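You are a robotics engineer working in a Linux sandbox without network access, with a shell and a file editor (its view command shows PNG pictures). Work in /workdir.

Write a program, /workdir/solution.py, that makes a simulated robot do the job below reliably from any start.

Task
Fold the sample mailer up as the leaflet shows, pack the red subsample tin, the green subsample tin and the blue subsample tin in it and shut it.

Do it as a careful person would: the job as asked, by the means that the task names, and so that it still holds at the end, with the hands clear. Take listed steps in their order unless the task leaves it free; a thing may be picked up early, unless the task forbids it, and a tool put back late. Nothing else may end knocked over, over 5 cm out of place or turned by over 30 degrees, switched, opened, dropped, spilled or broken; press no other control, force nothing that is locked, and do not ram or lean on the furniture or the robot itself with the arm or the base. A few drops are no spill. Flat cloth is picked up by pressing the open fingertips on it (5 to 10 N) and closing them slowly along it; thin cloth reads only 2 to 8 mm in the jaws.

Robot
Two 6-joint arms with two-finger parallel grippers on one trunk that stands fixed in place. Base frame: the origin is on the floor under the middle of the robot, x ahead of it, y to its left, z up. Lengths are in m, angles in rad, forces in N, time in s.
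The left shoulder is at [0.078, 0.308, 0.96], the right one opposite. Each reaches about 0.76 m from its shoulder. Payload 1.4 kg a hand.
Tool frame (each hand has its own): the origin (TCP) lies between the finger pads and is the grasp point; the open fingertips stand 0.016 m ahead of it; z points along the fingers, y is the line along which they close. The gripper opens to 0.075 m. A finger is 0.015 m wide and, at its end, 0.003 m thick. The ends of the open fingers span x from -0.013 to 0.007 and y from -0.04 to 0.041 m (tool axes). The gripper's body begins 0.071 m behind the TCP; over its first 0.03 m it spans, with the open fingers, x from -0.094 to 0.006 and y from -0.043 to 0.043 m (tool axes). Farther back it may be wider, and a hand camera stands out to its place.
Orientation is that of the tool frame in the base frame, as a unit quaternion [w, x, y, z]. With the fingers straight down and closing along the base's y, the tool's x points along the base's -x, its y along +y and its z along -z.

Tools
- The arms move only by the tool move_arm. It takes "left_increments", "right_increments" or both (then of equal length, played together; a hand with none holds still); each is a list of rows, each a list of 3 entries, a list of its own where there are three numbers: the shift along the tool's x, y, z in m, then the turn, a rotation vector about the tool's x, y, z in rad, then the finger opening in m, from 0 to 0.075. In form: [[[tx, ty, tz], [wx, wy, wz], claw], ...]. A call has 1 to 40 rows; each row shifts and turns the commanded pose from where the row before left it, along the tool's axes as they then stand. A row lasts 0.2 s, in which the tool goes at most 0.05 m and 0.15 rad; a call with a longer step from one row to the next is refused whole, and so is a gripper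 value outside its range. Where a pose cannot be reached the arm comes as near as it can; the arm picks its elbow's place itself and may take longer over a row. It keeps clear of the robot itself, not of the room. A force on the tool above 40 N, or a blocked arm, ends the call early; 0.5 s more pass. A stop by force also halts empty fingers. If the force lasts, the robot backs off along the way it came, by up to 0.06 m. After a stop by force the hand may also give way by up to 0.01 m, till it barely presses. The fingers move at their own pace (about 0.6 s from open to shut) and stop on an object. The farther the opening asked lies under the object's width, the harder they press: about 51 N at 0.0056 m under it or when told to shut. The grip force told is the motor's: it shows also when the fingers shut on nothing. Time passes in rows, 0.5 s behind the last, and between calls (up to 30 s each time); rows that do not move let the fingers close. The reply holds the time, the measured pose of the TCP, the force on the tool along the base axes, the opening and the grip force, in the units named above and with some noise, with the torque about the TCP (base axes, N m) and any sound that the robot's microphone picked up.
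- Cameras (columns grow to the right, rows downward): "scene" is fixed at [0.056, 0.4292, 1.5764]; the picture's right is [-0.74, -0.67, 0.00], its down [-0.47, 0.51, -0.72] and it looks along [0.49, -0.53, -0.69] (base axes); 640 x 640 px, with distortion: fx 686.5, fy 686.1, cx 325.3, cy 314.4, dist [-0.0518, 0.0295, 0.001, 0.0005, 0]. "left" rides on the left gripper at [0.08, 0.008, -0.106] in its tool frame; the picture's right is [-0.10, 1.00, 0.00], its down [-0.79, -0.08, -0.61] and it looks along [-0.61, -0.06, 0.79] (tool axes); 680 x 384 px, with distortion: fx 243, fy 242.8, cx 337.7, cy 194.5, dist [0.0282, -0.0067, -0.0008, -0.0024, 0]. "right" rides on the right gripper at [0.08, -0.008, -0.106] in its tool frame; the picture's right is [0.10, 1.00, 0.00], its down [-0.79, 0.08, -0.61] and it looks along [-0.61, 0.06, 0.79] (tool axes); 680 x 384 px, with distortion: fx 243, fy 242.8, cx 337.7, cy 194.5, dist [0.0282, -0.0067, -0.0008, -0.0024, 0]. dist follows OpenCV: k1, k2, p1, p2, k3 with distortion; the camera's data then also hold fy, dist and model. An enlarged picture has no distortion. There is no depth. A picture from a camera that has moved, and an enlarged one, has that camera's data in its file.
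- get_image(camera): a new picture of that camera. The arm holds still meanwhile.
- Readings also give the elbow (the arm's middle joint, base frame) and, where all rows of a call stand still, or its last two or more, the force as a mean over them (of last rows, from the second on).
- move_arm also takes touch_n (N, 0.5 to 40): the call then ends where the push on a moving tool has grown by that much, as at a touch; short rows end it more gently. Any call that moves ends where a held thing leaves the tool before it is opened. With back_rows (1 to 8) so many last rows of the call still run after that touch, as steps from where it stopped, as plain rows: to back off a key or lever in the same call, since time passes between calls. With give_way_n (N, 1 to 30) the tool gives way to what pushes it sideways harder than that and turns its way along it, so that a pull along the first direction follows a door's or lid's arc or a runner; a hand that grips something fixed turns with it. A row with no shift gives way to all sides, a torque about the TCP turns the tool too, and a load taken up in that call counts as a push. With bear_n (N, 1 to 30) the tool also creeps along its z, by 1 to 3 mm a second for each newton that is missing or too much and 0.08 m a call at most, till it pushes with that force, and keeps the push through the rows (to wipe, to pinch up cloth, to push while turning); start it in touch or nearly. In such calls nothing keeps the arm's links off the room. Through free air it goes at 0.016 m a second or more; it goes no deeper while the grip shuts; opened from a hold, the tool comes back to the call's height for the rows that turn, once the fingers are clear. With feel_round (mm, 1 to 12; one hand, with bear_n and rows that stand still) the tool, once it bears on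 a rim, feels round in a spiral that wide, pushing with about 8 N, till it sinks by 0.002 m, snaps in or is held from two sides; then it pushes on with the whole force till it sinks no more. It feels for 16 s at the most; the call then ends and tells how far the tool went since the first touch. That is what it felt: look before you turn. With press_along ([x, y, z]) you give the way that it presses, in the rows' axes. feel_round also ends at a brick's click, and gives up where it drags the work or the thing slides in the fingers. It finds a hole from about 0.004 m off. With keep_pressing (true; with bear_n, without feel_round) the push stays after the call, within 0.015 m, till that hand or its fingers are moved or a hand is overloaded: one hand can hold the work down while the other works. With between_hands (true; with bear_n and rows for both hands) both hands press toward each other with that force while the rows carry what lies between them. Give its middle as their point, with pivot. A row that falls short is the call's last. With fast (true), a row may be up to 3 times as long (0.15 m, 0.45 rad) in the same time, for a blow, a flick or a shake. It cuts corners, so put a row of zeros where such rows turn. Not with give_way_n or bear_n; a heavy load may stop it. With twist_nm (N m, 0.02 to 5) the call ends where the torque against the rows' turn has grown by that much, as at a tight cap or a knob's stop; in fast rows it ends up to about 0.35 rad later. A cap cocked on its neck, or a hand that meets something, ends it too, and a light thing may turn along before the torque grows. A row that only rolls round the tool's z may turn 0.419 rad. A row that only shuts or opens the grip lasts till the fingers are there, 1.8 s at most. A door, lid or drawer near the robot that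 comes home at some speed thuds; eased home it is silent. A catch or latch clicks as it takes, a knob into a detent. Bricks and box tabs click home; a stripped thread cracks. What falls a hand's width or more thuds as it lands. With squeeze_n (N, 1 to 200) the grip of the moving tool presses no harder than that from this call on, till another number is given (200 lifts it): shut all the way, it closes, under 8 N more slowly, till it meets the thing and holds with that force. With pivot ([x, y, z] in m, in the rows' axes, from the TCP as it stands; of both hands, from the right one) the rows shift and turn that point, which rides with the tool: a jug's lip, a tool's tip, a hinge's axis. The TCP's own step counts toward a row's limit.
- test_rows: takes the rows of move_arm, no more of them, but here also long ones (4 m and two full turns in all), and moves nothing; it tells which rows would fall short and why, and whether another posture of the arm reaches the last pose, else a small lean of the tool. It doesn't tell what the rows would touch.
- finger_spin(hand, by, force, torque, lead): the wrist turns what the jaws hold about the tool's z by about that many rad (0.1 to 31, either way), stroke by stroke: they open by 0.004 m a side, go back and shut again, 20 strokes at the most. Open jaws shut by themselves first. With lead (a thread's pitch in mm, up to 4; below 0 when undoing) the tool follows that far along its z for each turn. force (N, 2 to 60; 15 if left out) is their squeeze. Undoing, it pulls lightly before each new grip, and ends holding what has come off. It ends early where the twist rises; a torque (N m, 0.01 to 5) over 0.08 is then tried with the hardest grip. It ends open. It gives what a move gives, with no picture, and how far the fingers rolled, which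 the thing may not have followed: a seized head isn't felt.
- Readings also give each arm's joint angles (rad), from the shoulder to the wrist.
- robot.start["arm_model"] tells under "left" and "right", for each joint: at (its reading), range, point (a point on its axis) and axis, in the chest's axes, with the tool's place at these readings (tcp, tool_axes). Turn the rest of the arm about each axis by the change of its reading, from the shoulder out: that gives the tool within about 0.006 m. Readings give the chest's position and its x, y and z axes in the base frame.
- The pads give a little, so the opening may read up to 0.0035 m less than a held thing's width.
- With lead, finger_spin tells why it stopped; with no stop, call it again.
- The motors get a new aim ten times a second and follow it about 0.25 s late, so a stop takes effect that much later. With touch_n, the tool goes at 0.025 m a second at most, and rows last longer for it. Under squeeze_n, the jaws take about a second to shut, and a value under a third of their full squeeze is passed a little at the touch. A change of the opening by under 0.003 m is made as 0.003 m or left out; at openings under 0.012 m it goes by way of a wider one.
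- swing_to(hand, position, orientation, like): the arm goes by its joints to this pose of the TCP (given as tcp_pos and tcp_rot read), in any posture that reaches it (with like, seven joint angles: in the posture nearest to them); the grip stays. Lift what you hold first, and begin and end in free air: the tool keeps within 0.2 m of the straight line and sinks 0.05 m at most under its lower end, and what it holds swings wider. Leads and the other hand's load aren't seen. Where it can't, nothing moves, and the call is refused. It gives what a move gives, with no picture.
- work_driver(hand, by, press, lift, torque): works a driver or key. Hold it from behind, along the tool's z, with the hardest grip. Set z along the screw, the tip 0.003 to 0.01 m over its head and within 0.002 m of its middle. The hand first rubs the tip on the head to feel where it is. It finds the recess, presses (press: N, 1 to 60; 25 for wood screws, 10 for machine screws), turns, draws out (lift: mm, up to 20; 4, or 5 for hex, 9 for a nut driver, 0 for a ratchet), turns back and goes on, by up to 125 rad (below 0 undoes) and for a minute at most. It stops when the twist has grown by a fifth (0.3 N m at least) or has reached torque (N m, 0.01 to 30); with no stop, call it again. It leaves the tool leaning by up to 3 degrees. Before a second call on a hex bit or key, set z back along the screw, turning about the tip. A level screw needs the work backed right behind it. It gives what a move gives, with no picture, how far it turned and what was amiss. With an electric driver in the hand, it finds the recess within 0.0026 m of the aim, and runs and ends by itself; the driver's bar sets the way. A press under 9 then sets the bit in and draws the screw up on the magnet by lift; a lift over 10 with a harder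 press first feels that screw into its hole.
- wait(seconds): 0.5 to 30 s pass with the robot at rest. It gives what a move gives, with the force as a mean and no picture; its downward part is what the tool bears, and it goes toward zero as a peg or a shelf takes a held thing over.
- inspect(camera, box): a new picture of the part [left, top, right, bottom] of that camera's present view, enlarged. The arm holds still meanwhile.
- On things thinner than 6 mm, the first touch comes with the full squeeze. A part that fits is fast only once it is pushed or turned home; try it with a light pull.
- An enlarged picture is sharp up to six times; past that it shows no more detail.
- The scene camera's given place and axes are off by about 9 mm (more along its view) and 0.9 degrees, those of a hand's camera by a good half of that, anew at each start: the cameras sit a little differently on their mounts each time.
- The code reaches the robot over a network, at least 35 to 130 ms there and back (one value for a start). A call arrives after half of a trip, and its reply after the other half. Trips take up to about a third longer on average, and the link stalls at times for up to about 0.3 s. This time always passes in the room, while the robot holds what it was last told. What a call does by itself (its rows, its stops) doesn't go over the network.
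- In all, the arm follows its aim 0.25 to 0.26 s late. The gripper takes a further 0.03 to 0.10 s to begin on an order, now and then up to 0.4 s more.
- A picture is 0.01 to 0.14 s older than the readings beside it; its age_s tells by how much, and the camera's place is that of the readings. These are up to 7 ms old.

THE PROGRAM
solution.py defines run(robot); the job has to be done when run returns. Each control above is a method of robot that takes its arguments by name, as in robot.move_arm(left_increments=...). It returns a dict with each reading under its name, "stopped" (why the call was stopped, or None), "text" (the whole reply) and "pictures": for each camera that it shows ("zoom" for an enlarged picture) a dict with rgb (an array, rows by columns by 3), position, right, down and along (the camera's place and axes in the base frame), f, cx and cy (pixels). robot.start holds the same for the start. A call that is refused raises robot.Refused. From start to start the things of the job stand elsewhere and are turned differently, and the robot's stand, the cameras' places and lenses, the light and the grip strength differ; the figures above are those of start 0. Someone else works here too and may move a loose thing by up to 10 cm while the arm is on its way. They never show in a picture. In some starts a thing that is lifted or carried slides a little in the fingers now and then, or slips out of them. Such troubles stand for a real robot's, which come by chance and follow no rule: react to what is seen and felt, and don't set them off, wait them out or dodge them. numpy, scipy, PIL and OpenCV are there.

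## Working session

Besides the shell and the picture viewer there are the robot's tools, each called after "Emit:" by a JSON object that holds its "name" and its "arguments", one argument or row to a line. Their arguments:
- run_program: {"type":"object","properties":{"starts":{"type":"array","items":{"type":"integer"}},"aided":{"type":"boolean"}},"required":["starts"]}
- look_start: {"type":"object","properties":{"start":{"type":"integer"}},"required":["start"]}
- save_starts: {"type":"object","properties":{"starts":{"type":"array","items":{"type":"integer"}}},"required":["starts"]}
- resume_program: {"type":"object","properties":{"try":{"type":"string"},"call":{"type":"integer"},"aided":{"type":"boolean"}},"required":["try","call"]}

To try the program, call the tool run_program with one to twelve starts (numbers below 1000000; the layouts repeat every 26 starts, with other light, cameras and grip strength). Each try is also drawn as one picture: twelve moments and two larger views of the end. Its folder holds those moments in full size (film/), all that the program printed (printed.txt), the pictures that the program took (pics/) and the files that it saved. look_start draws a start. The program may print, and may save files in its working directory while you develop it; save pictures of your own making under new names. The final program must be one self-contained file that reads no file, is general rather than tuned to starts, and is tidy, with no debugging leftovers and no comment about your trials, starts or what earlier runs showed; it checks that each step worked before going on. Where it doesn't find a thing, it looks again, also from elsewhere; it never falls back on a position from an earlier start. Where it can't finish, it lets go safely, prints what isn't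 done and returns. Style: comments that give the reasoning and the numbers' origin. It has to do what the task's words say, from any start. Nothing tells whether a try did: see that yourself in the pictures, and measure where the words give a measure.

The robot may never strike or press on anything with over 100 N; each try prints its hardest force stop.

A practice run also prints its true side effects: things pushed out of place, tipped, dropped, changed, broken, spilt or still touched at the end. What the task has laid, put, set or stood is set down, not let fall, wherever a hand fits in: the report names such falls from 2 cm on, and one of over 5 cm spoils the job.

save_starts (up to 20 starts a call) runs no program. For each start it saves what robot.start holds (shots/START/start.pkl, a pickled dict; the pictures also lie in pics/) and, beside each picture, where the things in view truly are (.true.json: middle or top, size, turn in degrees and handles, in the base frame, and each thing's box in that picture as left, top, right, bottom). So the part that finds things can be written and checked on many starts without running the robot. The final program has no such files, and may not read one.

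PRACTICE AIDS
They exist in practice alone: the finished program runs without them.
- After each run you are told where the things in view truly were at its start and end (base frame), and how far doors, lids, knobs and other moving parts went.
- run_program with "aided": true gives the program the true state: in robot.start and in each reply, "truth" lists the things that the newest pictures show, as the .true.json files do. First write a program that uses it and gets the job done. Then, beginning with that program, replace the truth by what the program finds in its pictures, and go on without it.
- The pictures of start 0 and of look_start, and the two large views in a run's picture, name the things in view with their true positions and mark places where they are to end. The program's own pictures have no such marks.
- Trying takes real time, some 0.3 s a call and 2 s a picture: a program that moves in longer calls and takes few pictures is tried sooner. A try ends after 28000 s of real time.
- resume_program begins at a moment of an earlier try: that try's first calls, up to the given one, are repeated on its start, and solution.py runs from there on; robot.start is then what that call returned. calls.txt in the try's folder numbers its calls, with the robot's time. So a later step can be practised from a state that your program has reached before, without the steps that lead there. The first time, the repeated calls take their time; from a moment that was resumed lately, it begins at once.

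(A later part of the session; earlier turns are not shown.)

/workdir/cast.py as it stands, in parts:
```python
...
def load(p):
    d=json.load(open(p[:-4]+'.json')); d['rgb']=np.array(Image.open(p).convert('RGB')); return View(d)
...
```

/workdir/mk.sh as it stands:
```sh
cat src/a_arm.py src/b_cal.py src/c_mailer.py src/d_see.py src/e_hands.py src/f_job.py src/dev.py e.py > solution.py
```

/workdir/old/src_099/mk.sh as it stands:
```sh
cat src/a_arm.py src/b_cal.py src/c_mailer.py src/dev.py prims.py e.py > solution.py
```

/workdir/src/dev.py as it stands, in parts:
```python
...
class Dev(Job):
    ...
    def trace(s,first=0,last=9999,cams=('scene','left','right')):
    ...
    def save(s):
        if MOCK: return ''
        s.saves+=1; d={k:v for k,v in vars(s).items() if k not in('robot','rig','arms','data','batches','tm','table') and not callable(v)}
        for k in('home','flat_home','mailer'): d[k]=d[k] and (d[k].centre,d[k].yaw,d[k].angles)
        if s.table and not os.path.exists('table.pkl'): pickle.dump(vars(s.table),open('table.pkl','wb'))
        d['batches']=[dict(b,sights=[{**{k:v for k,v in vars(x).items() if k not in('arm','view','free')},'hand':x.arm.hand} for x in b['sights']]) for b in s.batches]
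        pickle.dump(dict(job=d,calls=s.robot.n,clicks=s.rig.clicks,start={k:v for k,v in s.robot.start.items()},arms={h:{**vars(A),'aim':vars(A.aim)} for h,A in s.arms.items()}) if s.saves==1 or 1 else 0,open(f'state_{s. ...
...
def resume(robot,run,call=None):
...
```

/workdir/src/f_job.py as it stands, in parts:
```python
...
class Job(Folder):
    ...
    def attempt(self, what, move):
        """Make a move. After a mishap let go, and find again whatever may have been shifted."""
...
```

```bash
cd /workdir && cat src/dev.py; cat odd.py; cat pic.py
```

```text
import pickle, json, os, glob, time, traceback, sys
MOCK=os.getcwd().startswith('/tmp/mock')
def log(*a):
    with open('log.txt','a') as f: print(*a,file=f)
def things(rep):
    t=rep.get('truth') or []
    return t if isinstance(t, list) else t['things']
SHORT={'fw':'front','bw':'back','l':'lid','tf':'tuck'}
for _h in HANDS: SHORT.update({_h[0]+k:_h+' '+v for k,v in dict(fe='front ear',be='back ear',ow='outer',wt='top',iw='inner',lw='wing').items()})
LONG={v:k for k,v in SHORT.items()}
def truth_mailer(ts):
    T={t['name']:t for t in ts}
    if 'sample mailer' not in T: return None
    t=T['sample mailer']; c=np.array(t['centre']); yaw=t['yaw']; ys=[]
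    for n,x in T.items():
        if n.endswith(('outer wall','front wall','back wall')):
            a=x['axis']; ys.append(math.degrees(math.atan2(a[1],a[0])))
    if ys: yaw=yaw+np.clip(np.mean([(y-yaw+45)%90-45 for y in ys]),-.5,.5)
    c[2]=TABLE
    return c,yaw,t.get('tilt') or 0
def truth_angles(ts): return {SHORT[''.join(w[0] for w in t['name'].split()[2:])]:t['now'] for t in ts if 'now' in t and t['name'].startswith('sample mailer')}
class Tap:
    LIM=32
    def __init__(s,robot,n=0): s._r=robot; s.n=n; s.start=robot.start; s.Refused=robot.Refused; s.shots=[]; s.pics=0; s.last=robot.start; s.clock=0
    def __getattr__(s,name):
        f=getattr(s._r,name)
        def call(**kw):
            s.n+=1
            try: r=s.last=f(**kw)
            except s.Refused as e: log('  REFUSED',s.n,name,str(e)[:120]); raise
            if name=='swing_to': log('   swing',s.n,kw['hand'][0],np.round((np.array(r[kw['hand']+'_tcp_pos'])-kw['position'])*1000).astype(int),round(r['time']-s.clock,1))
            s.n+=0; s.clock=r.get('time',s.clock)
            if name=='wait' and 'steady_sight' in [f.name for f in traceback.extract_stack()]: log('   sway')
            if name in('inspect','get_image'): s.shots=s.shots[-1:]+[r]; s.pics+=1
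            if r.get('heard'): log('  SOUND',s.n,str(r['heard'])[:60])
            if r.get('stopped'): log('  STOP',s.n,r['stopped'].replace('stopped in ','').replace('the force on the tool passed its limit','force')[:45])
            for h in HANDS:
                F=np.array(r.get(h+'_ft_force',[0]))
                if name=='move_arm' and np.linalg.norm(F)>Tap.LIM: log('   F',s.n,h[0],np.round(F).astype(int))
            for key in r:
                if "out of reach" in key: log("  FAR",s.n,key[:200],str(r[key])[:200])
                if not key.startswith(("left","right","stopped","text","time","chest","heard","truth","pictures","arm_model","taken","stops so far")) and "times;" not in key: log("  KEY",s.n,key[:60],str(r[key])[:100])
            return r
        return call
class Halt(Exception): pass
EDGES=[.385,.34,.29,.29,.24,.29,.335,.29,.29,.34,.29,.29,.24,.24,.34,.29,.29,.39,.29,.29,.245,.295,.24,.24,.34,.34]
MOVES=[]
_send=Rig.send; _move=Rig.move
def _logged(self,paths,**kw):
    q0={h:self.arms[h].q.copy() for h in paths}; r=_move(self,paths,**kw)
    if not MOCK:
        st=[f.name for f in traceback.extract_stack()][-3:-1]
        for h in paths:
            A=self.arms[h]; MOVES.append(dict(h=h,call=self.robot.n,by=st,kw=kw,q0=q0[h],q=A.q,err=A.q_read-A.q,lead=A.lead,play=A.play,tip=A.tip-A.aim.tip,push=A.aim.push,extra=A.extra,stop=r,at=A.aim.tip,F=A.force))
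    return r
Rig.move=_logged
_settle=Rig.settle
def _settled(self,*hands):
    e0={h:self.arms[h].tip-self.arms[h].aim.tip for h in hands}; _settle(self,*hands)
    for h in hands*(not MOCK):
        A=self.arms[h]; MOVES.append(dict(h=h,call=self.robot.n,by=[traceback.extract_stack()[-2].name,'settle'],kw={},before=e0[h],tip=A.tip-A.aim.tip,at=A.aim.tip,F=A.force,stop=None))
Rig.settle=_settled
class Dev(Job):
    STRICT=False; VISION=False
    def setup(s):
        s.data=[]; s.shift=(np.zeros(3),np.zeros(3),0.0); s.stage=0; s.what=''; s.said={}; s.saves=0
        ts=things(s.robot.start); s.n=s.layout=None; s.aided=bool(ts)
        if ts:
            c=truth_mailer(ts)[0]
            s.layout=min(range(26),key=lambda n:np.linalg.norm(np.array(json.load(open(f'/workdir/shots/{n}/pics/000_scene.true.json'))['things'][0]['centre'])-c))
            tins=[np.array(t['centre']) for t in ts if 'tin' in t['name']]; s.true_tins={c:np.r_[p[:2],TABLE] for c,p in zip(COLOURS,tins)}
    def mine(s,p): a,b,d=s.shift; return rot('z',d)@(np.array(p)-a)+b
    def true_now(s,views,guess):
        ts=[t for v in views for t in v.truth]; tm=truth_mailer(ts); ang=truth_angles(ts)
        m=Mailer(s.mine(tm[0]),tm[1]+s.shift[2],{**guess.angles,**ang}) if tm else guess.folded(ang)
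        if 'back' not in ang and 'lid' in ang:
            t=next(t for t in ts if t['name']=='sample mailer lid'); p=m.flat('base',s.mine(t['pivot']))
            ang['back']=math.degrees(math.atan2(p[2],p[1]-51.5)); m=m.folded(ang)
        return m,ang,tm
    def record(s,kind,views,**kw):
        if MOCK: return
        s.data.append(dict(kind=kind,what=s.what,call=s.robot.n,views=[(v.index,v.place,v.axes) for v in views],hands={h:(A.tip,A.axes,A.width) for h,A in s.arms.items()},holder=s.holder,latched=set(s.latched),**kw)); pickle.dump(s.data,open('data.pkl','wb'))
    def see(s,hand,points=None):
        x=super().see(hand,points); x.view.index=s.robot.pics-1; x.view.truth=things(s.robot.last); return x
    def measure(s,guess,expected):
        if MOCK:
            s.robot.pics+=2
            guess=s.robot._r.noisy(s,guess,expected)
            class F: x=0; mailer=lambda x:guess
            return F
        t=time.time(); n=s.robot.n; fit=super().measure(guess,expected); m=fit.mailer(fit.x); views=[x.view for x in fit.evidence]; pack=lambda m:(m.centre,m.yaw,m.angles); ag=fit.agreement(); bad=''
        if s.aided:
            T,ang,tm=s.true_now(views,m); s.record('look',views,guess=pack(guess),expected=expected,truth=pack(T),seen=list(ang),posed=tm is not None,tilt=tm and tm[2])
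            p=T.flat('base',m.centre); bad=' '.join(f'{LONG[k]}!{v:.0f}' for k,v in ang.items() if abs(v-m.angles[k])>7 and k in fit.names)+(f' !{p[0]:.0f},{p[1]:.0f}' if np.abs(p[:2]).max()>4.5 else '')+(f" t{tm[2]}" if tm and tm[2] and tm[2]>2 else '')
        else: s.record('look',views,guess=pack(guess),expected=expected,truth=pack(m),seen=[],posed=False,tilt=0)
        h=s.flat_home if s.stage<4 and s.flat_home else s.home; d=h.flat('base',m.centre); ch={k:v for k,v in m.angles.items() if abs(v-s.said.get(k,0))>4.5 or k in expected}; s.said.update(ch)
        log(f"   {s.robot.n} M{d[0]:.0f},{d[1]:.0f},{wrap(m.yaw-h.yaw):.0f}",' '.join(f'{LONG[k]}={v:.0f}' for k,v in ch.items()),bad,f'ag{ag:.2f}'*int(ag<.8),'WIDE'*(s.robot.n>n+2))
        return fit
    def survey(s):
        if not MOCK:
            super().survey(); log(f'   edge {s.edge:.3f} near {1000*(s.home.centre-s.flat_home.centre)[0]:.0f} blank',np.round(s.mailer.centre[:2],2),round(s.mailer.yaw)); return
        T=Mailer(*truth_mailer(things(s.robot.start))[:2]); G=globals(); G['find_flat']=lambda *a:T; G['front_edge']=lambda e:EDGES[s.layout]; G['TableMap']=lambda *a:s; super().survey()
    def calibrate(s,count):
        if MOCK:
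            for hand,arm in s.arms.items():
                s.rig.travel({OTHER[hand]: Aim([0.32, 0.36 * arm.side, 0.92], DOWN, 0.0)})
                aims=calibration_aims(arm,s.mailer.at(*MIDDLE),count,[],s.random) if s.robot._r.full else []
                if s.robot._r.full and len(aims)<count: print('few aims',hand,len(aims))
                for aim in aims: s.rig.travel({hand:aim})
            s.batches.append(dict(sights=[])); s.stand_back(*HANDS); return
        super().calibrate(count); b=s.batches[-1]; txt=''
        if s.aided:
            tm=truth_mailer([t for x in b['sights'] for t in x.view.truth]); s.shift=(tm[0],b['centre'],wrap(b['yaw']-tm[1])); txt=f"{np.round((b['centre']-tm[0])[:2]*1000)} {s.shift[2]:.1f}"
        log('   cal',txt,len(b['sights']),'/',2*count+4,'miss',f"{max(x.miss for x in b['sights']):.1f}")
        s.record('cal',[x.view for x in b['sights']],truth=(b['centre'],b['yaw']))
    def bare(s,spot,radius):
        return spot[0]+radius<{13:.645,20:.665,4:.685,12:.68,22:.67,23:.68}.get(s.layout,1) 
    def find_tins(s,colours=COLOURS):
        if MOCK: list(s.viewpoints()) if s.stage in(0,9) else 0; s.stand_back(*HANDS); s.tins={**s.true_tins,**s.tins}; return
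        n=s.robot.n; old=dict(s.tins); super().find_tins(colours)
        log(f'   tins({s.robot.n-n})',*[c[0]+(str(np.round((s.tins[c]-old[c])[:2]*1000).astype(int)) if c in old else str(np.round(s.tins[c][:2],2))) for c in colours],*([f'@{np.round(s.mailer.flat("base",s.tins[c])[:2]).astype(int)}' for c in colours if s.in_box(s.tins[c])]))
    def draw_in(s,colour,hand):
        log('   draw',colour); super().draw_in(colour,hand)
    def tin_at(s,colour,hand,guess):
        if MOCK: return 1,guess
        p=super().tin_at(colour,hand,guess)
        if guess[2]>TABLE+.01: log('   held',f'{p[0]:.2f}',np.round(s.mailer.axes.T@(p[1]-guess)*1000).astype(int)[:2])
        elif p[0]<.8: log('   no',colour,s.robot.n,f'{p[0]:.2f}')
        return p
    def pick_tin(s,colour,*a):
        hand,grip,lean=r=super().pick_tin(colour,*a); A=s.arms[hand]
        if not MOCK:
            ax=unit(A.axes[:,0]*[1,1,0]); log(f'   grip L{lean} tip{(A.tip-grip.tip)@ax*1000:.0f},{(A.tip-grip.tip)[2]*1000:.0f} w{A.width*1000:.1f}')
        return r
    def shot(s,camera):
        v=View(s.robot.get_image(camera=camera)['pictures'][camera]); v.truth=things(s.robot.last); return v
    def peek(s,camera='scene'):
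        s.mailer=s.true_now([s.shot(camera)],s.mailer)[0]; return s.mailer
    def trace(s,first=0,last=9999,cams=('scene','left','right')):
        move=s.rig.move; s.count=0; s.tm=s.mailer
        def traced(paths,**kw):
            r=move(paths,**kw); s.count+=1
            if first<=s.count<=last:
                m,ang,tm=s.true_now([s.shot(c) for c in cams],s.tm); d=s.mailer.flat('base',m.centre); ch={k:v for k,v in ang.items() if abs(v-s.tm.angles[k])>1.5}; s.tm=m
                log(f"#{s.count} L{traceback.extract_stack()[-2].name[:5]}",*[h[0]+str(np.round(s.mailer.axes.T@(s.arms[h].tip-s.arms[h].aim.tip)*1000).astype(int)).replace('  ',' ') for h in paths],f"M{d[0]:.0f},{d[1]:.0f},{wrap(m.yaw-s.mailer.yaw):.0f}"+(f" t{tm[2]}" if tm and tm[2] else ''),' '.join(f'{LONG[k]}={v:.0f}' for k,v in ch.items()))
            return r
        s.rig.move=traced; return s
    def save(s):
        if MOCK: return ''
        s.saves+=1; d={k:v for k,v in vars(s).items() if k not in('robot','rig','arms','data','batches','tm','table') and not callable(v)}
        for k in('home','flat_home','mailer'): d[k]=d[k] and (d[k].centre,d[k].yaw,d[k].angles)
        if s.table and not os.path.exists('table.pkl'): pickle.dump(vars(s.table),open('table.pkl','wb'))
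        d['batches']=[dict(b,sights=[{**{k:v for k,v in vars(x).items() if k not in('arm','view','free')},'hand':x.arm.hand} for x in b['sights']]) for b in s.batches]
        pickle.dump(dict(job=d,calls=s.robot.n,clicks=s.rig.clicks,start={k:v for k,v in s.robot.start.items()},arms={h:{**vars(A),'aim':vars(A.aim)} for h,A in s.arms.items()}) if s.saves==1 or 1 else 0,open(f'state_{s.robot.n}.pkl','wb'))
    def attempt(s,what,move):
        s.save(); s.what=what; log(f"{s.robot.n} {what}")
        if MOCK: print(what) if s.robot._r.verbose else None
        try: move()
        except (Trouble,s.robot.Refused) as e:
            where=[f.name for f in traceback.extract_tb(e.__traceback__)][2:]
            log('  TROUBLE',s.robot.n,str(e)[:45],*[A.width for A in s.arms.values() if 'tin' in str(e)],'/'.join(where))
            if MOCK: raise
            if s.STRICT:
                s.edge and s.look(stay=HANDS); raise Halt
            def again(): raise Trouble('')
            Job.attempt(s,what,again)
    def go(s,last=99):
        t=time.time()
        try:
            for s.stage,steps in list(enumerate(s.stages()))[s.stage:last+1]: s.work_through(steps)
            s.save(); log('DONE')
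        except Halt: pass
        except Trouble as e:
            log('GIVEN UP',e)
            if MOCK: raise
        except Exception:
            log('CRASH',repr(sys.exc_info()[1])[:200],[(f.name,f.lineno) for f in traceback.extract_tb(sys.exc_info()[2])[-3:]])
            if MOCK: raise
        pickle.dump(MOVES,open('moves.pkl','wb'))
        import resource; log('MB',resource.getrusage(0).ru_maxrss//1000,'calls',s.robot.n,'pics',s.robot.pics,'time',round(s.robot.clock),'real',round(time.time()-t))
def begin(robot):
    Tap.now=Tap(robot); job=Dev(Tap.now); job.setup(); return job
def resume(robot,run,call=None):
    fs=glob.glob(f'/workdir/runs/{run}*/state_{call or "*"}.pkl')
    ds=(pickle.load(open(f,'rb')) for f in fs); here=np.r_[robot.start['left_tcp_pos'],robot.start['right_tcp_pos']]
    d=min(ds,key=lambda d:np.linalg.norm(np.r_[d['arms']['left']['read_pose'][0],d['arms']['right']['read_pose'][0]]-here))
    Tap.now=r=Tap(robot,d['calls']); r.start=d['start']; s=Dev(r); s.data=[]; vars(s).update(d['job']); s.tries=Counter(s.tries); s.rig.clicks=d['clicks']
    for k in('home','flat_home','mailer'): setattr(s,k,getattr(s,k) and Mailer(*getattr(s,k)))
    for h,v in d['arms'].items(): vars(s.arms[h]).update(v); s.arms[h].aim=Aim(**v['aim'])
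    for b in s.batches:
        for i,x in enumerate(b['sights']):
            y=b['sights'][i]=Sight.__new__(Sight); vars(y).update(x); y.arm=s.arms[x['hand']]; y.view=View(d['start']['pictures']['left'])
    s.aided=bool(things(robot.start)); s.grey=d['job'].get('grey',s.grey)
    for f in glob.glob(f'/workdir/runs/{run}*/table.pkl')[:1]: s.table=TableMap.__new__(TableMap); vars(s.table).update(pickle.load(open(f,'rb')))
    return s
"""python3 odd.py run [starts]: only the steps that were repeated or had trouble"""
import sys,glob,re
for d in sorted(glob.glob(f'runs/{sys.argv[1]}_start*'),key=lambda d:int(d.split('start')[1])):
    if len(sys.argv)>2 and d.split('start')[1] not in sys.argv[2].split(','): continue
    try: L=re.sub(r'\n +',' | ',open(d+'/log.txt').read()).strip().split('\n')
    except OSError: print(d,'no log'); continue
    what=[re.sub(r'^\d+ ','',l.split(' |')[0]) for l in L]; out=[]
    for i,l in enumerate(L):
        l=re.sub(r' \| (grip [^|]*|tins\(\d\)[^|]*|no \w+ \d+ [\d.]+ ?|STOP \d+ row \d+ \(\w+ hand\): the held[^|]*|SOUND \d+ click)','',l); l=re.sub(r' ag0\.[7-9]\d','',l); l=re.sub(r'[rl](wt|iw|be|fe)!\d+ ?','',l) if 'roll' in l else l
        l=re.sub(r'\| SOUND \d+ click ?','',l)
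        rep=what.count(what[i])>(2 if 'back ear' in l else 1)
        if rep and sum(w==what[i] for w in what[:i])>=2 and not re.search('TROUBLE|STOP',l): continue
        if rep or re.search(r'TROUBLE|STOP|KEY|SOUND|WIDE|!|FAR| F \d|GIVEN|CRASH|DONE|calls|draw',l): out.append(re.sub(' +',' ',l).replace('leant on something, up to','leant').replace('stopped in ','')[:400])
    print('==',d.split('/')[1],'layout',int(d.split('start')[1])%26); print('\n'.join(out))
"""python3 pic.py run call[,call..] [width] : pictures of the looks that ended at these calls"""
import sys,glob,pickle
from PIL import Image,ImageDraw
d=glob.glob('runs/'+sys.argv[1]+'*')[0]; D=pickle.load(open(d+'/data.pkl','rb')); W=int(sys.argv[3]) if len(sys.argv)>3 else 600
fs=sorted((f for f in glob.glob(d+'/pics/*.png') if not f.split('/')[-1].startswith('000_')),key=lambda p:int(p.split('/')[-1].split('_')[0]))
rows=[]
for c in map(int,sys.argv[2].split(',')):
    e=min(D,key=lambda e:abs(e['call']-c)); ix=[v[0] for v in e['views']][:3]
    if ix[-1]+1<len(fs) and 'scene' in fs[ix[-1]+1]: ix.append(ix[-1]+1)
    row=[]
    for i in ix:
        im=Image.open(fs[i]).convert('RGB')
        if 'scene' in fs[i]: im=im.crop((130,230,530,456))
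        im=im.resize((W,W*384//680),Image.LANCZOS).point(lambda v:int(255*(v/255)**0.8)); ImageDraw.Draw(im).text((4,4),f"{e['call']} {e['what']}",fill=(255,255,0)); row.append(im)
    rows.append(row)
M=Image.new('RGB',(W*max(map(len,rows)),W*384//680*len(rows)))
for j,r in enumerate(rows):
    for i,im in enumerate(r): M.paste(im,(i*W,j*(W*384//680)))
M.save('v/m.png')
```

```bash
cd /workdir && cat > e.py <<'E'
def run(robot):
    s=resume(robot,'148_start143',170)
    s.STRICT=True
    s.trace(20,60,('scene','right'))
    s.attempt('x',s.crack_back)
E
sh mk.sh; cat runs/149*/log.txt | cut -c1-200; grep -n "crease the back" -A3 runs/148_start143/log.txt | cut -c1-200
```

```text
170 x
#7 Lslip_ r[ 1 0 -2] M-1,0,-0 liw=14
#8 Lslip_ r[-4 0 1] M-1,0,-0 
#9 Lfollo r[-4 0 1] M-1,0,-0 
#10 Lfollo r[-2 -5 -1] M-1,0,0 
#11 Lfollo r[-2 -5 -1] M0,0,0 
#12 Lfollo r[-2 -4 -1] M0,0,0 
#13 Lfollo r[ 2 -5 -2] M1,3,1 t2 bw=2 fw=12
#14 Lfollo r[ 2 -5 -2] M1,3,1 t3 
#15 Lfollo r[ 2 -5 -1] M1,3,1 t3 
#16 Lfollo r[ 2 -6 -3] M1,3,1 t8 bw=8 fw=16
#17 Lfollo r[ 3 -5 -2] M1,4,1 t8 
#18 Lfollo r[ 3 -5 -1] M2,4,1 t8 
#19 Lfollo r[ 2 -4 -3] M1,6,2 t17 bw=17 fw=21
#20 Lfollo r[ 2 -3 -2] M1,6,2 t17 
#21 Lfollo r[-2 3 0] M1,11,2 t31 bw=31
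#22 Lfollo r[-3 4 2] M1,17,2 t42 bw=42 fw=18
   238 M2,-1,1 fw=10 bw=2   
27:170 crease the back wall
28-   210 M2,-2,1 fw=12 bw=2   
29:210 crease the back wall
30-   251 M2,-2,1 fw=12 bw=2   
31:251 crease the back wall
32-   294 M3,-2,1 fw=11 bw=18   
33:294 crease the back wall
34-   336 M3,-3,1 fw=11 bw=33   
35-336 raise the front wall
36-   355 M4,-3,2 fw=53   
```

Emit:
{"name": "resume_program", "arguments": {
  "try": "148_start143",
  "call": 170,
  "aided": true
}}

```text
start 143: the program ran to its end; ended at 357 s after 58 calls; force stops 0; side effects: mailer is still touched; picture: runs/150_start143/film.png
truly, at the start (base frame, m): sample mailer middle [0.375, -0.171, 0.741], turned -136.0 degrees; subsample tin middle [0.294, 0.106, 0.749], turned -40.0 degrees; sample mailer inside top [0.378, -0.174, 0.743], turned -136.0 degrees; subsample tin middle [0.541, 0.161, 0.749], turned 125.0 degrees; subsample tin middle [0.544, -0.459, 0.749], turned 126.0 degrees; sample mailer right back ear middle [0.348, -0.306, 0.741], turned to 0.0 degrees (shut 90.0, open 0.0); sample mailer right outer wall middle [0.286, -0.255, 0.741], turned to -0.0 degrees (shut 90.0, open 0.0); sample mailer right wall top middle [0.263, -0.278, 0.741], turned to -0.0 degrees (shut 90.0, open 0.0); sample mailer left front ear middle [0.402, -0.036, 0.741], turned to -0.0 degrees (shut 90.0, open 0.0); sample mailer right inner wall middle [0.24, -0.299, 0.741], turned to -0.0 degrees (shut 90.0, open 0.0); sample mailer right lid wing middle [0.411, -0.357, 0.741], turned to 0.0 degrees (shut 90.0, open 0.0); sample mailer front wall middle [0.32, -0.113, 0.741], turned to 0.0 degrees (shut 90.0, open 0.0); sample mailer back wall middle [0.431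, -0.229, 0.741], turned to -0.0 degrees (shut 90.0, open 0.0); sample mailer right front ear middle [0.239, -0.191, 0.741], turned to -0.0 degrees (shut 90.0, open 0.0); sample mailer lid middle [0.485, -0.286, 0.741], turned to -0.0 degrees (shut 90.0, open 0.0); sample mailer left outer wall middle [0.464, -0.086, 0.741], turned to -0.0 degrees (shut 90.0, open 0.0)
truly, at the end (base frame, m): sample mailer middle [0.373, -0.029, 0.741], turned -95.0 degrees; subsample tin middle [0.292, 0.343, 0.749], turned 9.0 degrees; sample mailer inside top [0.377, -0.029, 0.743], turned -95.0 degrees; subsample tin middle [0.597, 0.242, 0.749], turned 135.0 degrees; subsample tin middle [0.544, -0.459, 0.749], turned 126.0 degrees; sample mailer back wall middle [0.453, -0.035, 0.743], turned to 3.4 degrees (shut 90.0, open 0.0); sample mailer left outer wall middle [0.383, 0.093, 0.742], turned to 0.7 degrees (shut 90.0, open 0.0); sample mailer left back ear middle [0.461, 0.077, 0.743], turned to 0.2 degrees (shut 90.0, open 0.0); sample mailer left wall top middle [0.386, 0.125, 0.742], turned to -0.8 degrees (shut 90.0, open 0.0); sample mailer front wall middle [0.293, -0.022, 0.746], turned to 8.7 degrees (shut 90.0, open 0.0); sample mailer left front ear middle [0.304, 0.09, 0.746], turned to 0.0 degrees (shut 90.0, open 0.0); sample mailer left inner wall middle [0.388, 0.156, 0.749], turned to 13.7 degrees (shut 90.0, open 0.0); sample mailer lid middle [0.532, -0.042, 0.744], turned to -3.9 degrees (shut 90.0, open 0.0); sample mailer left lid wing middle [0.541, 0.061, 0.745], turned to 0.4 degrees (shut 90.0, open 0.0); sample mailer right back ear middle [0.443, -0.147, 0.743], turned to 0.1 degrees (shut 90.0, open 0.0); sample mailer right outer wall middle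 [0.363, -0.151, 0.742], turned to 0.5 degrees (shut 90.0, open 0.0)
truly, parts that move: sample mailer right back ear turns from 90 (shut) to 0 (open) degrees: 0 at the start, 0 to 0.1 on the way, 0.1 at the end; sample mailer right outer wall turns from 90 (shut) to 0 (open) degrees: -0 at the start, -0 to 1.9 on the way, 0.5 at the end; sample mailer right wall top turns from 90 (shut) to 0 (open) degrees: -0 at the start, -0.7 to -0 on the way, -0.7 at the end; sample mailer left front ear turns from 90 (shut) to 0 (open) degrees: -0 at the start, -0 to -0 on the way, 0 at the end; sample mailer right inner wall turns from 90 (shut) to 0 (open) degrees: -0 at the start, -0 to 12.9 on the way, 12.9 at the end; sample mailer right lid wing turns from 90 (shut) to 0 (open) degrees: 0 at the start, 0 to 0.1 on the way, 0.1 at the end; sample mailer front wall turns from 90 (shut) to 0 (open) degrees: 0 at the start, 0 to 19.8 on the way, 8.7 at the end; sample mailer back wall turns from 90 (shut) to 0 (open) degrees: -0 at the start, -0 to 76 on the way, 3.4 at the end
```

```bash
cd /workdir && cat runs/150*/log.txt | cut -c1-200; ls runs/150*/pics | head -80
```

```text
170 x
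#20 Lfollo r[-2 6 3] M2,12,2 t33 bw=32 fw=18 low=3 liw=14
#21 Lfollo r[-2 6 3] M2,12,2 t33 
#22 Lfollo r[-2 1 -2] M1,16,2 t40 bw=40
#23 Lfollo r[-2 -2 -1] M2,22,2 t49 bw=49
#24 Lfollo r[-1 -2 0] M1,30,2 t61 bw=60
#25 Lfollo r[ 1 -1 0] M0,43,2 t76 bw=76
#26 Lcrack r[-2 1 1] M2,11,2 t31 bw=31 fw=9
#27 Ltrave r[-2 -1 0] M2,11,2 t31 
#28 Llift_ l[-2 0 -2] M2,11,2 t32 low=1
#29 Lpress l[ 0 -4 0] M2,4,2 t9 bw=12 l=-4
#30 Lpress l[ 2 -2 -2] M2,3,2 bw=3
   228 M2,-1,1 fw=11 bw=2   
205_zoom.json
205_zoom.png
230_scene.json
230_scene.png
231_right.json
231_right.png
233_scene.json
233_scene.png
234_right.json
234_right.png
236_scene.json
236_scene.png
237_right.json
237_right.png
239_scene.json
239_scene.png
240_right.json
240_right.png
242_scene.json
242_scene.png
243_right.json
243_right.png
245_scene.json
245_scene.png
246_right.json
246_right.png
249_scene.json
249_scene.png
250_right.json
250_right.png
252_scene.json
252_scene.png
253_right.json
253_right.png
255_scene.json
255_scene.png
256_right.json
256_right.png
258_scene.json
258_scene.png
259_right.json
259_right.png
262_scene.json
262_scene.png
263_right.json
263_right.png
264_zoom.json
264_zoom.png
265_zoom.json
265_zoom.png
```

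```bash
cd /workdir && python3 - <<'E'
from PIL import Image
d='runs/150_start143/pics/'
fs=['249_scene','255_scene','258_scene','262_scene']
M=Image.new('RGB',(1400,1100))
for i,f in enumerate(fs):
    im=Image.open(d+f+'.png').convert('RGB').crop((150,200,500,475)).resize((700,550),Image.LANCZOS)
    M.paste(im,(700*(i%2),550*(i//2)))
M.save('v/m.png')
E
```

```text
(no output)
```

View /workdir/v/m.png

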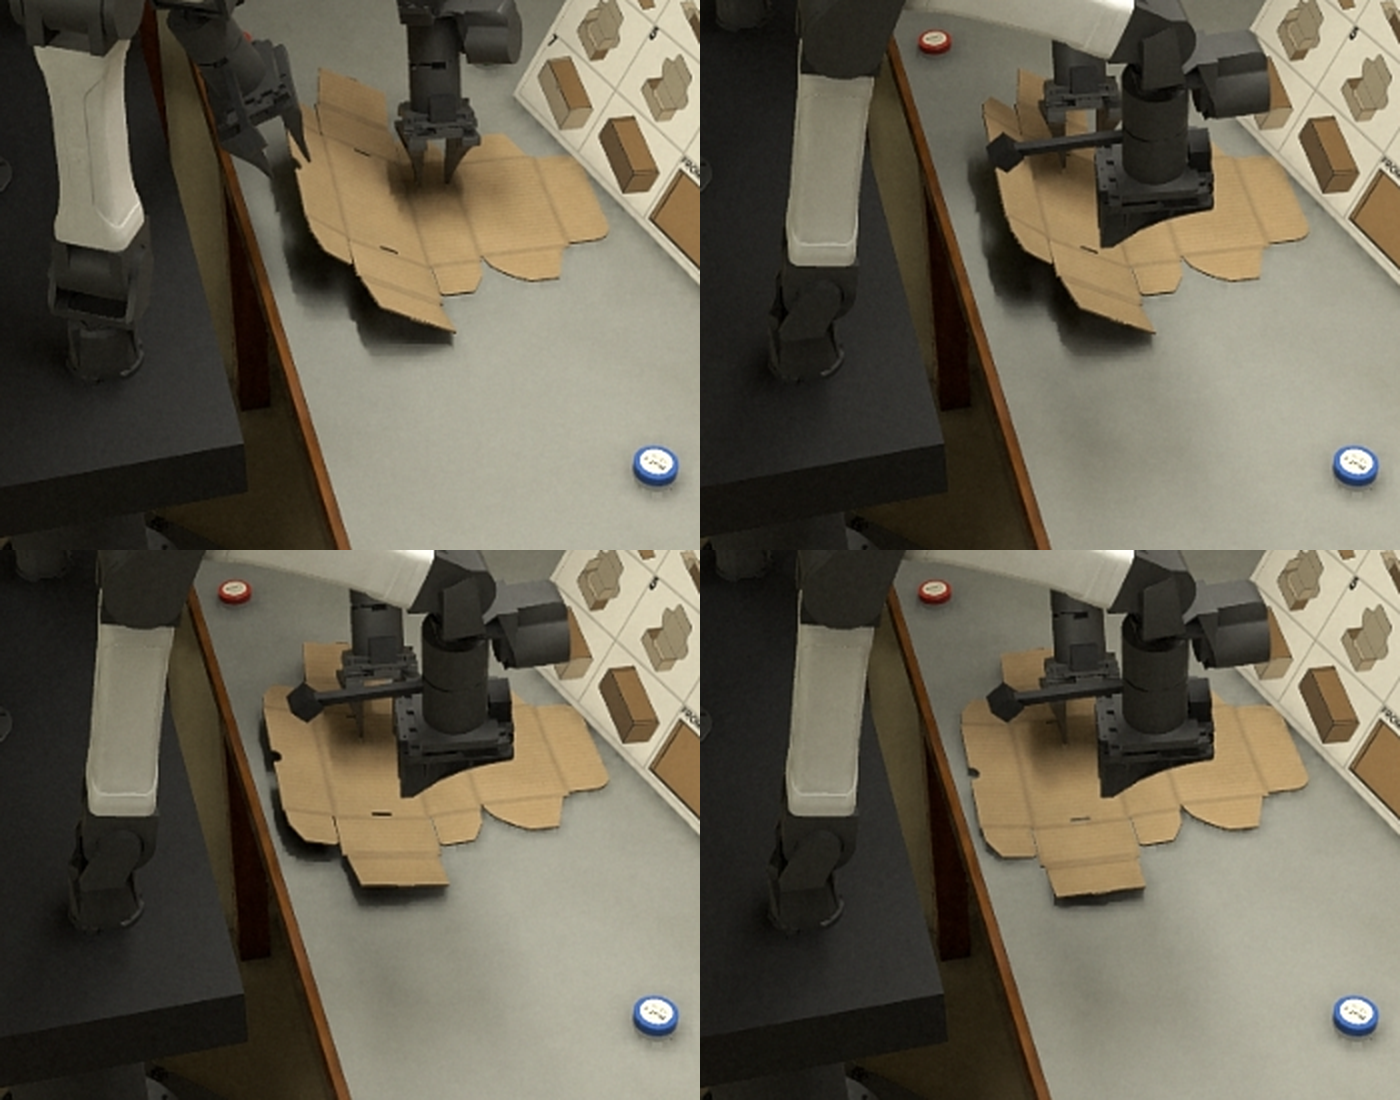

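```bash
cd /workdir && python3 - <<'E'
from PIL import Image
d='runs/150_start143/pics/'
M=Image.new('RGB',(1360,768+384))
for i,f in enumerate(['256_right','259_right','264_zoom','265_zoom']):
    im=Image.open(d+f+'.png').convert('RGB').resize((680,384),Image.LANCZOS)
    M.paste(im,(680*(i%2),384*(i//2)))
M.paste(Image.open(d+'262_scene.png').convert('RGB').crop((300,160,640,352)).resize((680,384),Image.LANCZOS),(0,768))
M.save('v/m.png')
E
python3 - <<'E'
import json
t=json.load(open('/workdir/shots/13/pics/000_scene.true.json'))
for x in t['things']:
    if 'mailer' not in x['name']: print(x)
print([k for k in t if k!='things'])
E
```

```text
{'name': 'subsample tin', 'centre': [0.294, 0.106, 0.749], 'size': [0.042, 0.042, 0.019], 'yaw': -40.0, 'tilt': 0, 'foot_top_z': [0.74, 0.759], 'box': [256, 280, 274, 297]}
{'name': 'subsample tin', 'centre': [0.541, 0.161, 0.749], 'size': [0.042, 0.042, 0.019], 'yaw': 125.0, 'tilt': 0, 'foot_top_z': [0.74, 0.759], 'box': [350, 259, 367, 267]}
{'name': 'subsample tin', 'centre': [0.544, -0.459, 0.749], 'size': [0.042, 0.042, 0.019], 'yaw': 126.0, 'tilt': 0, 'foot_top_z': [0.74, 0.759], 'box': [456, 420, 479, 442]}
['time_s']
```

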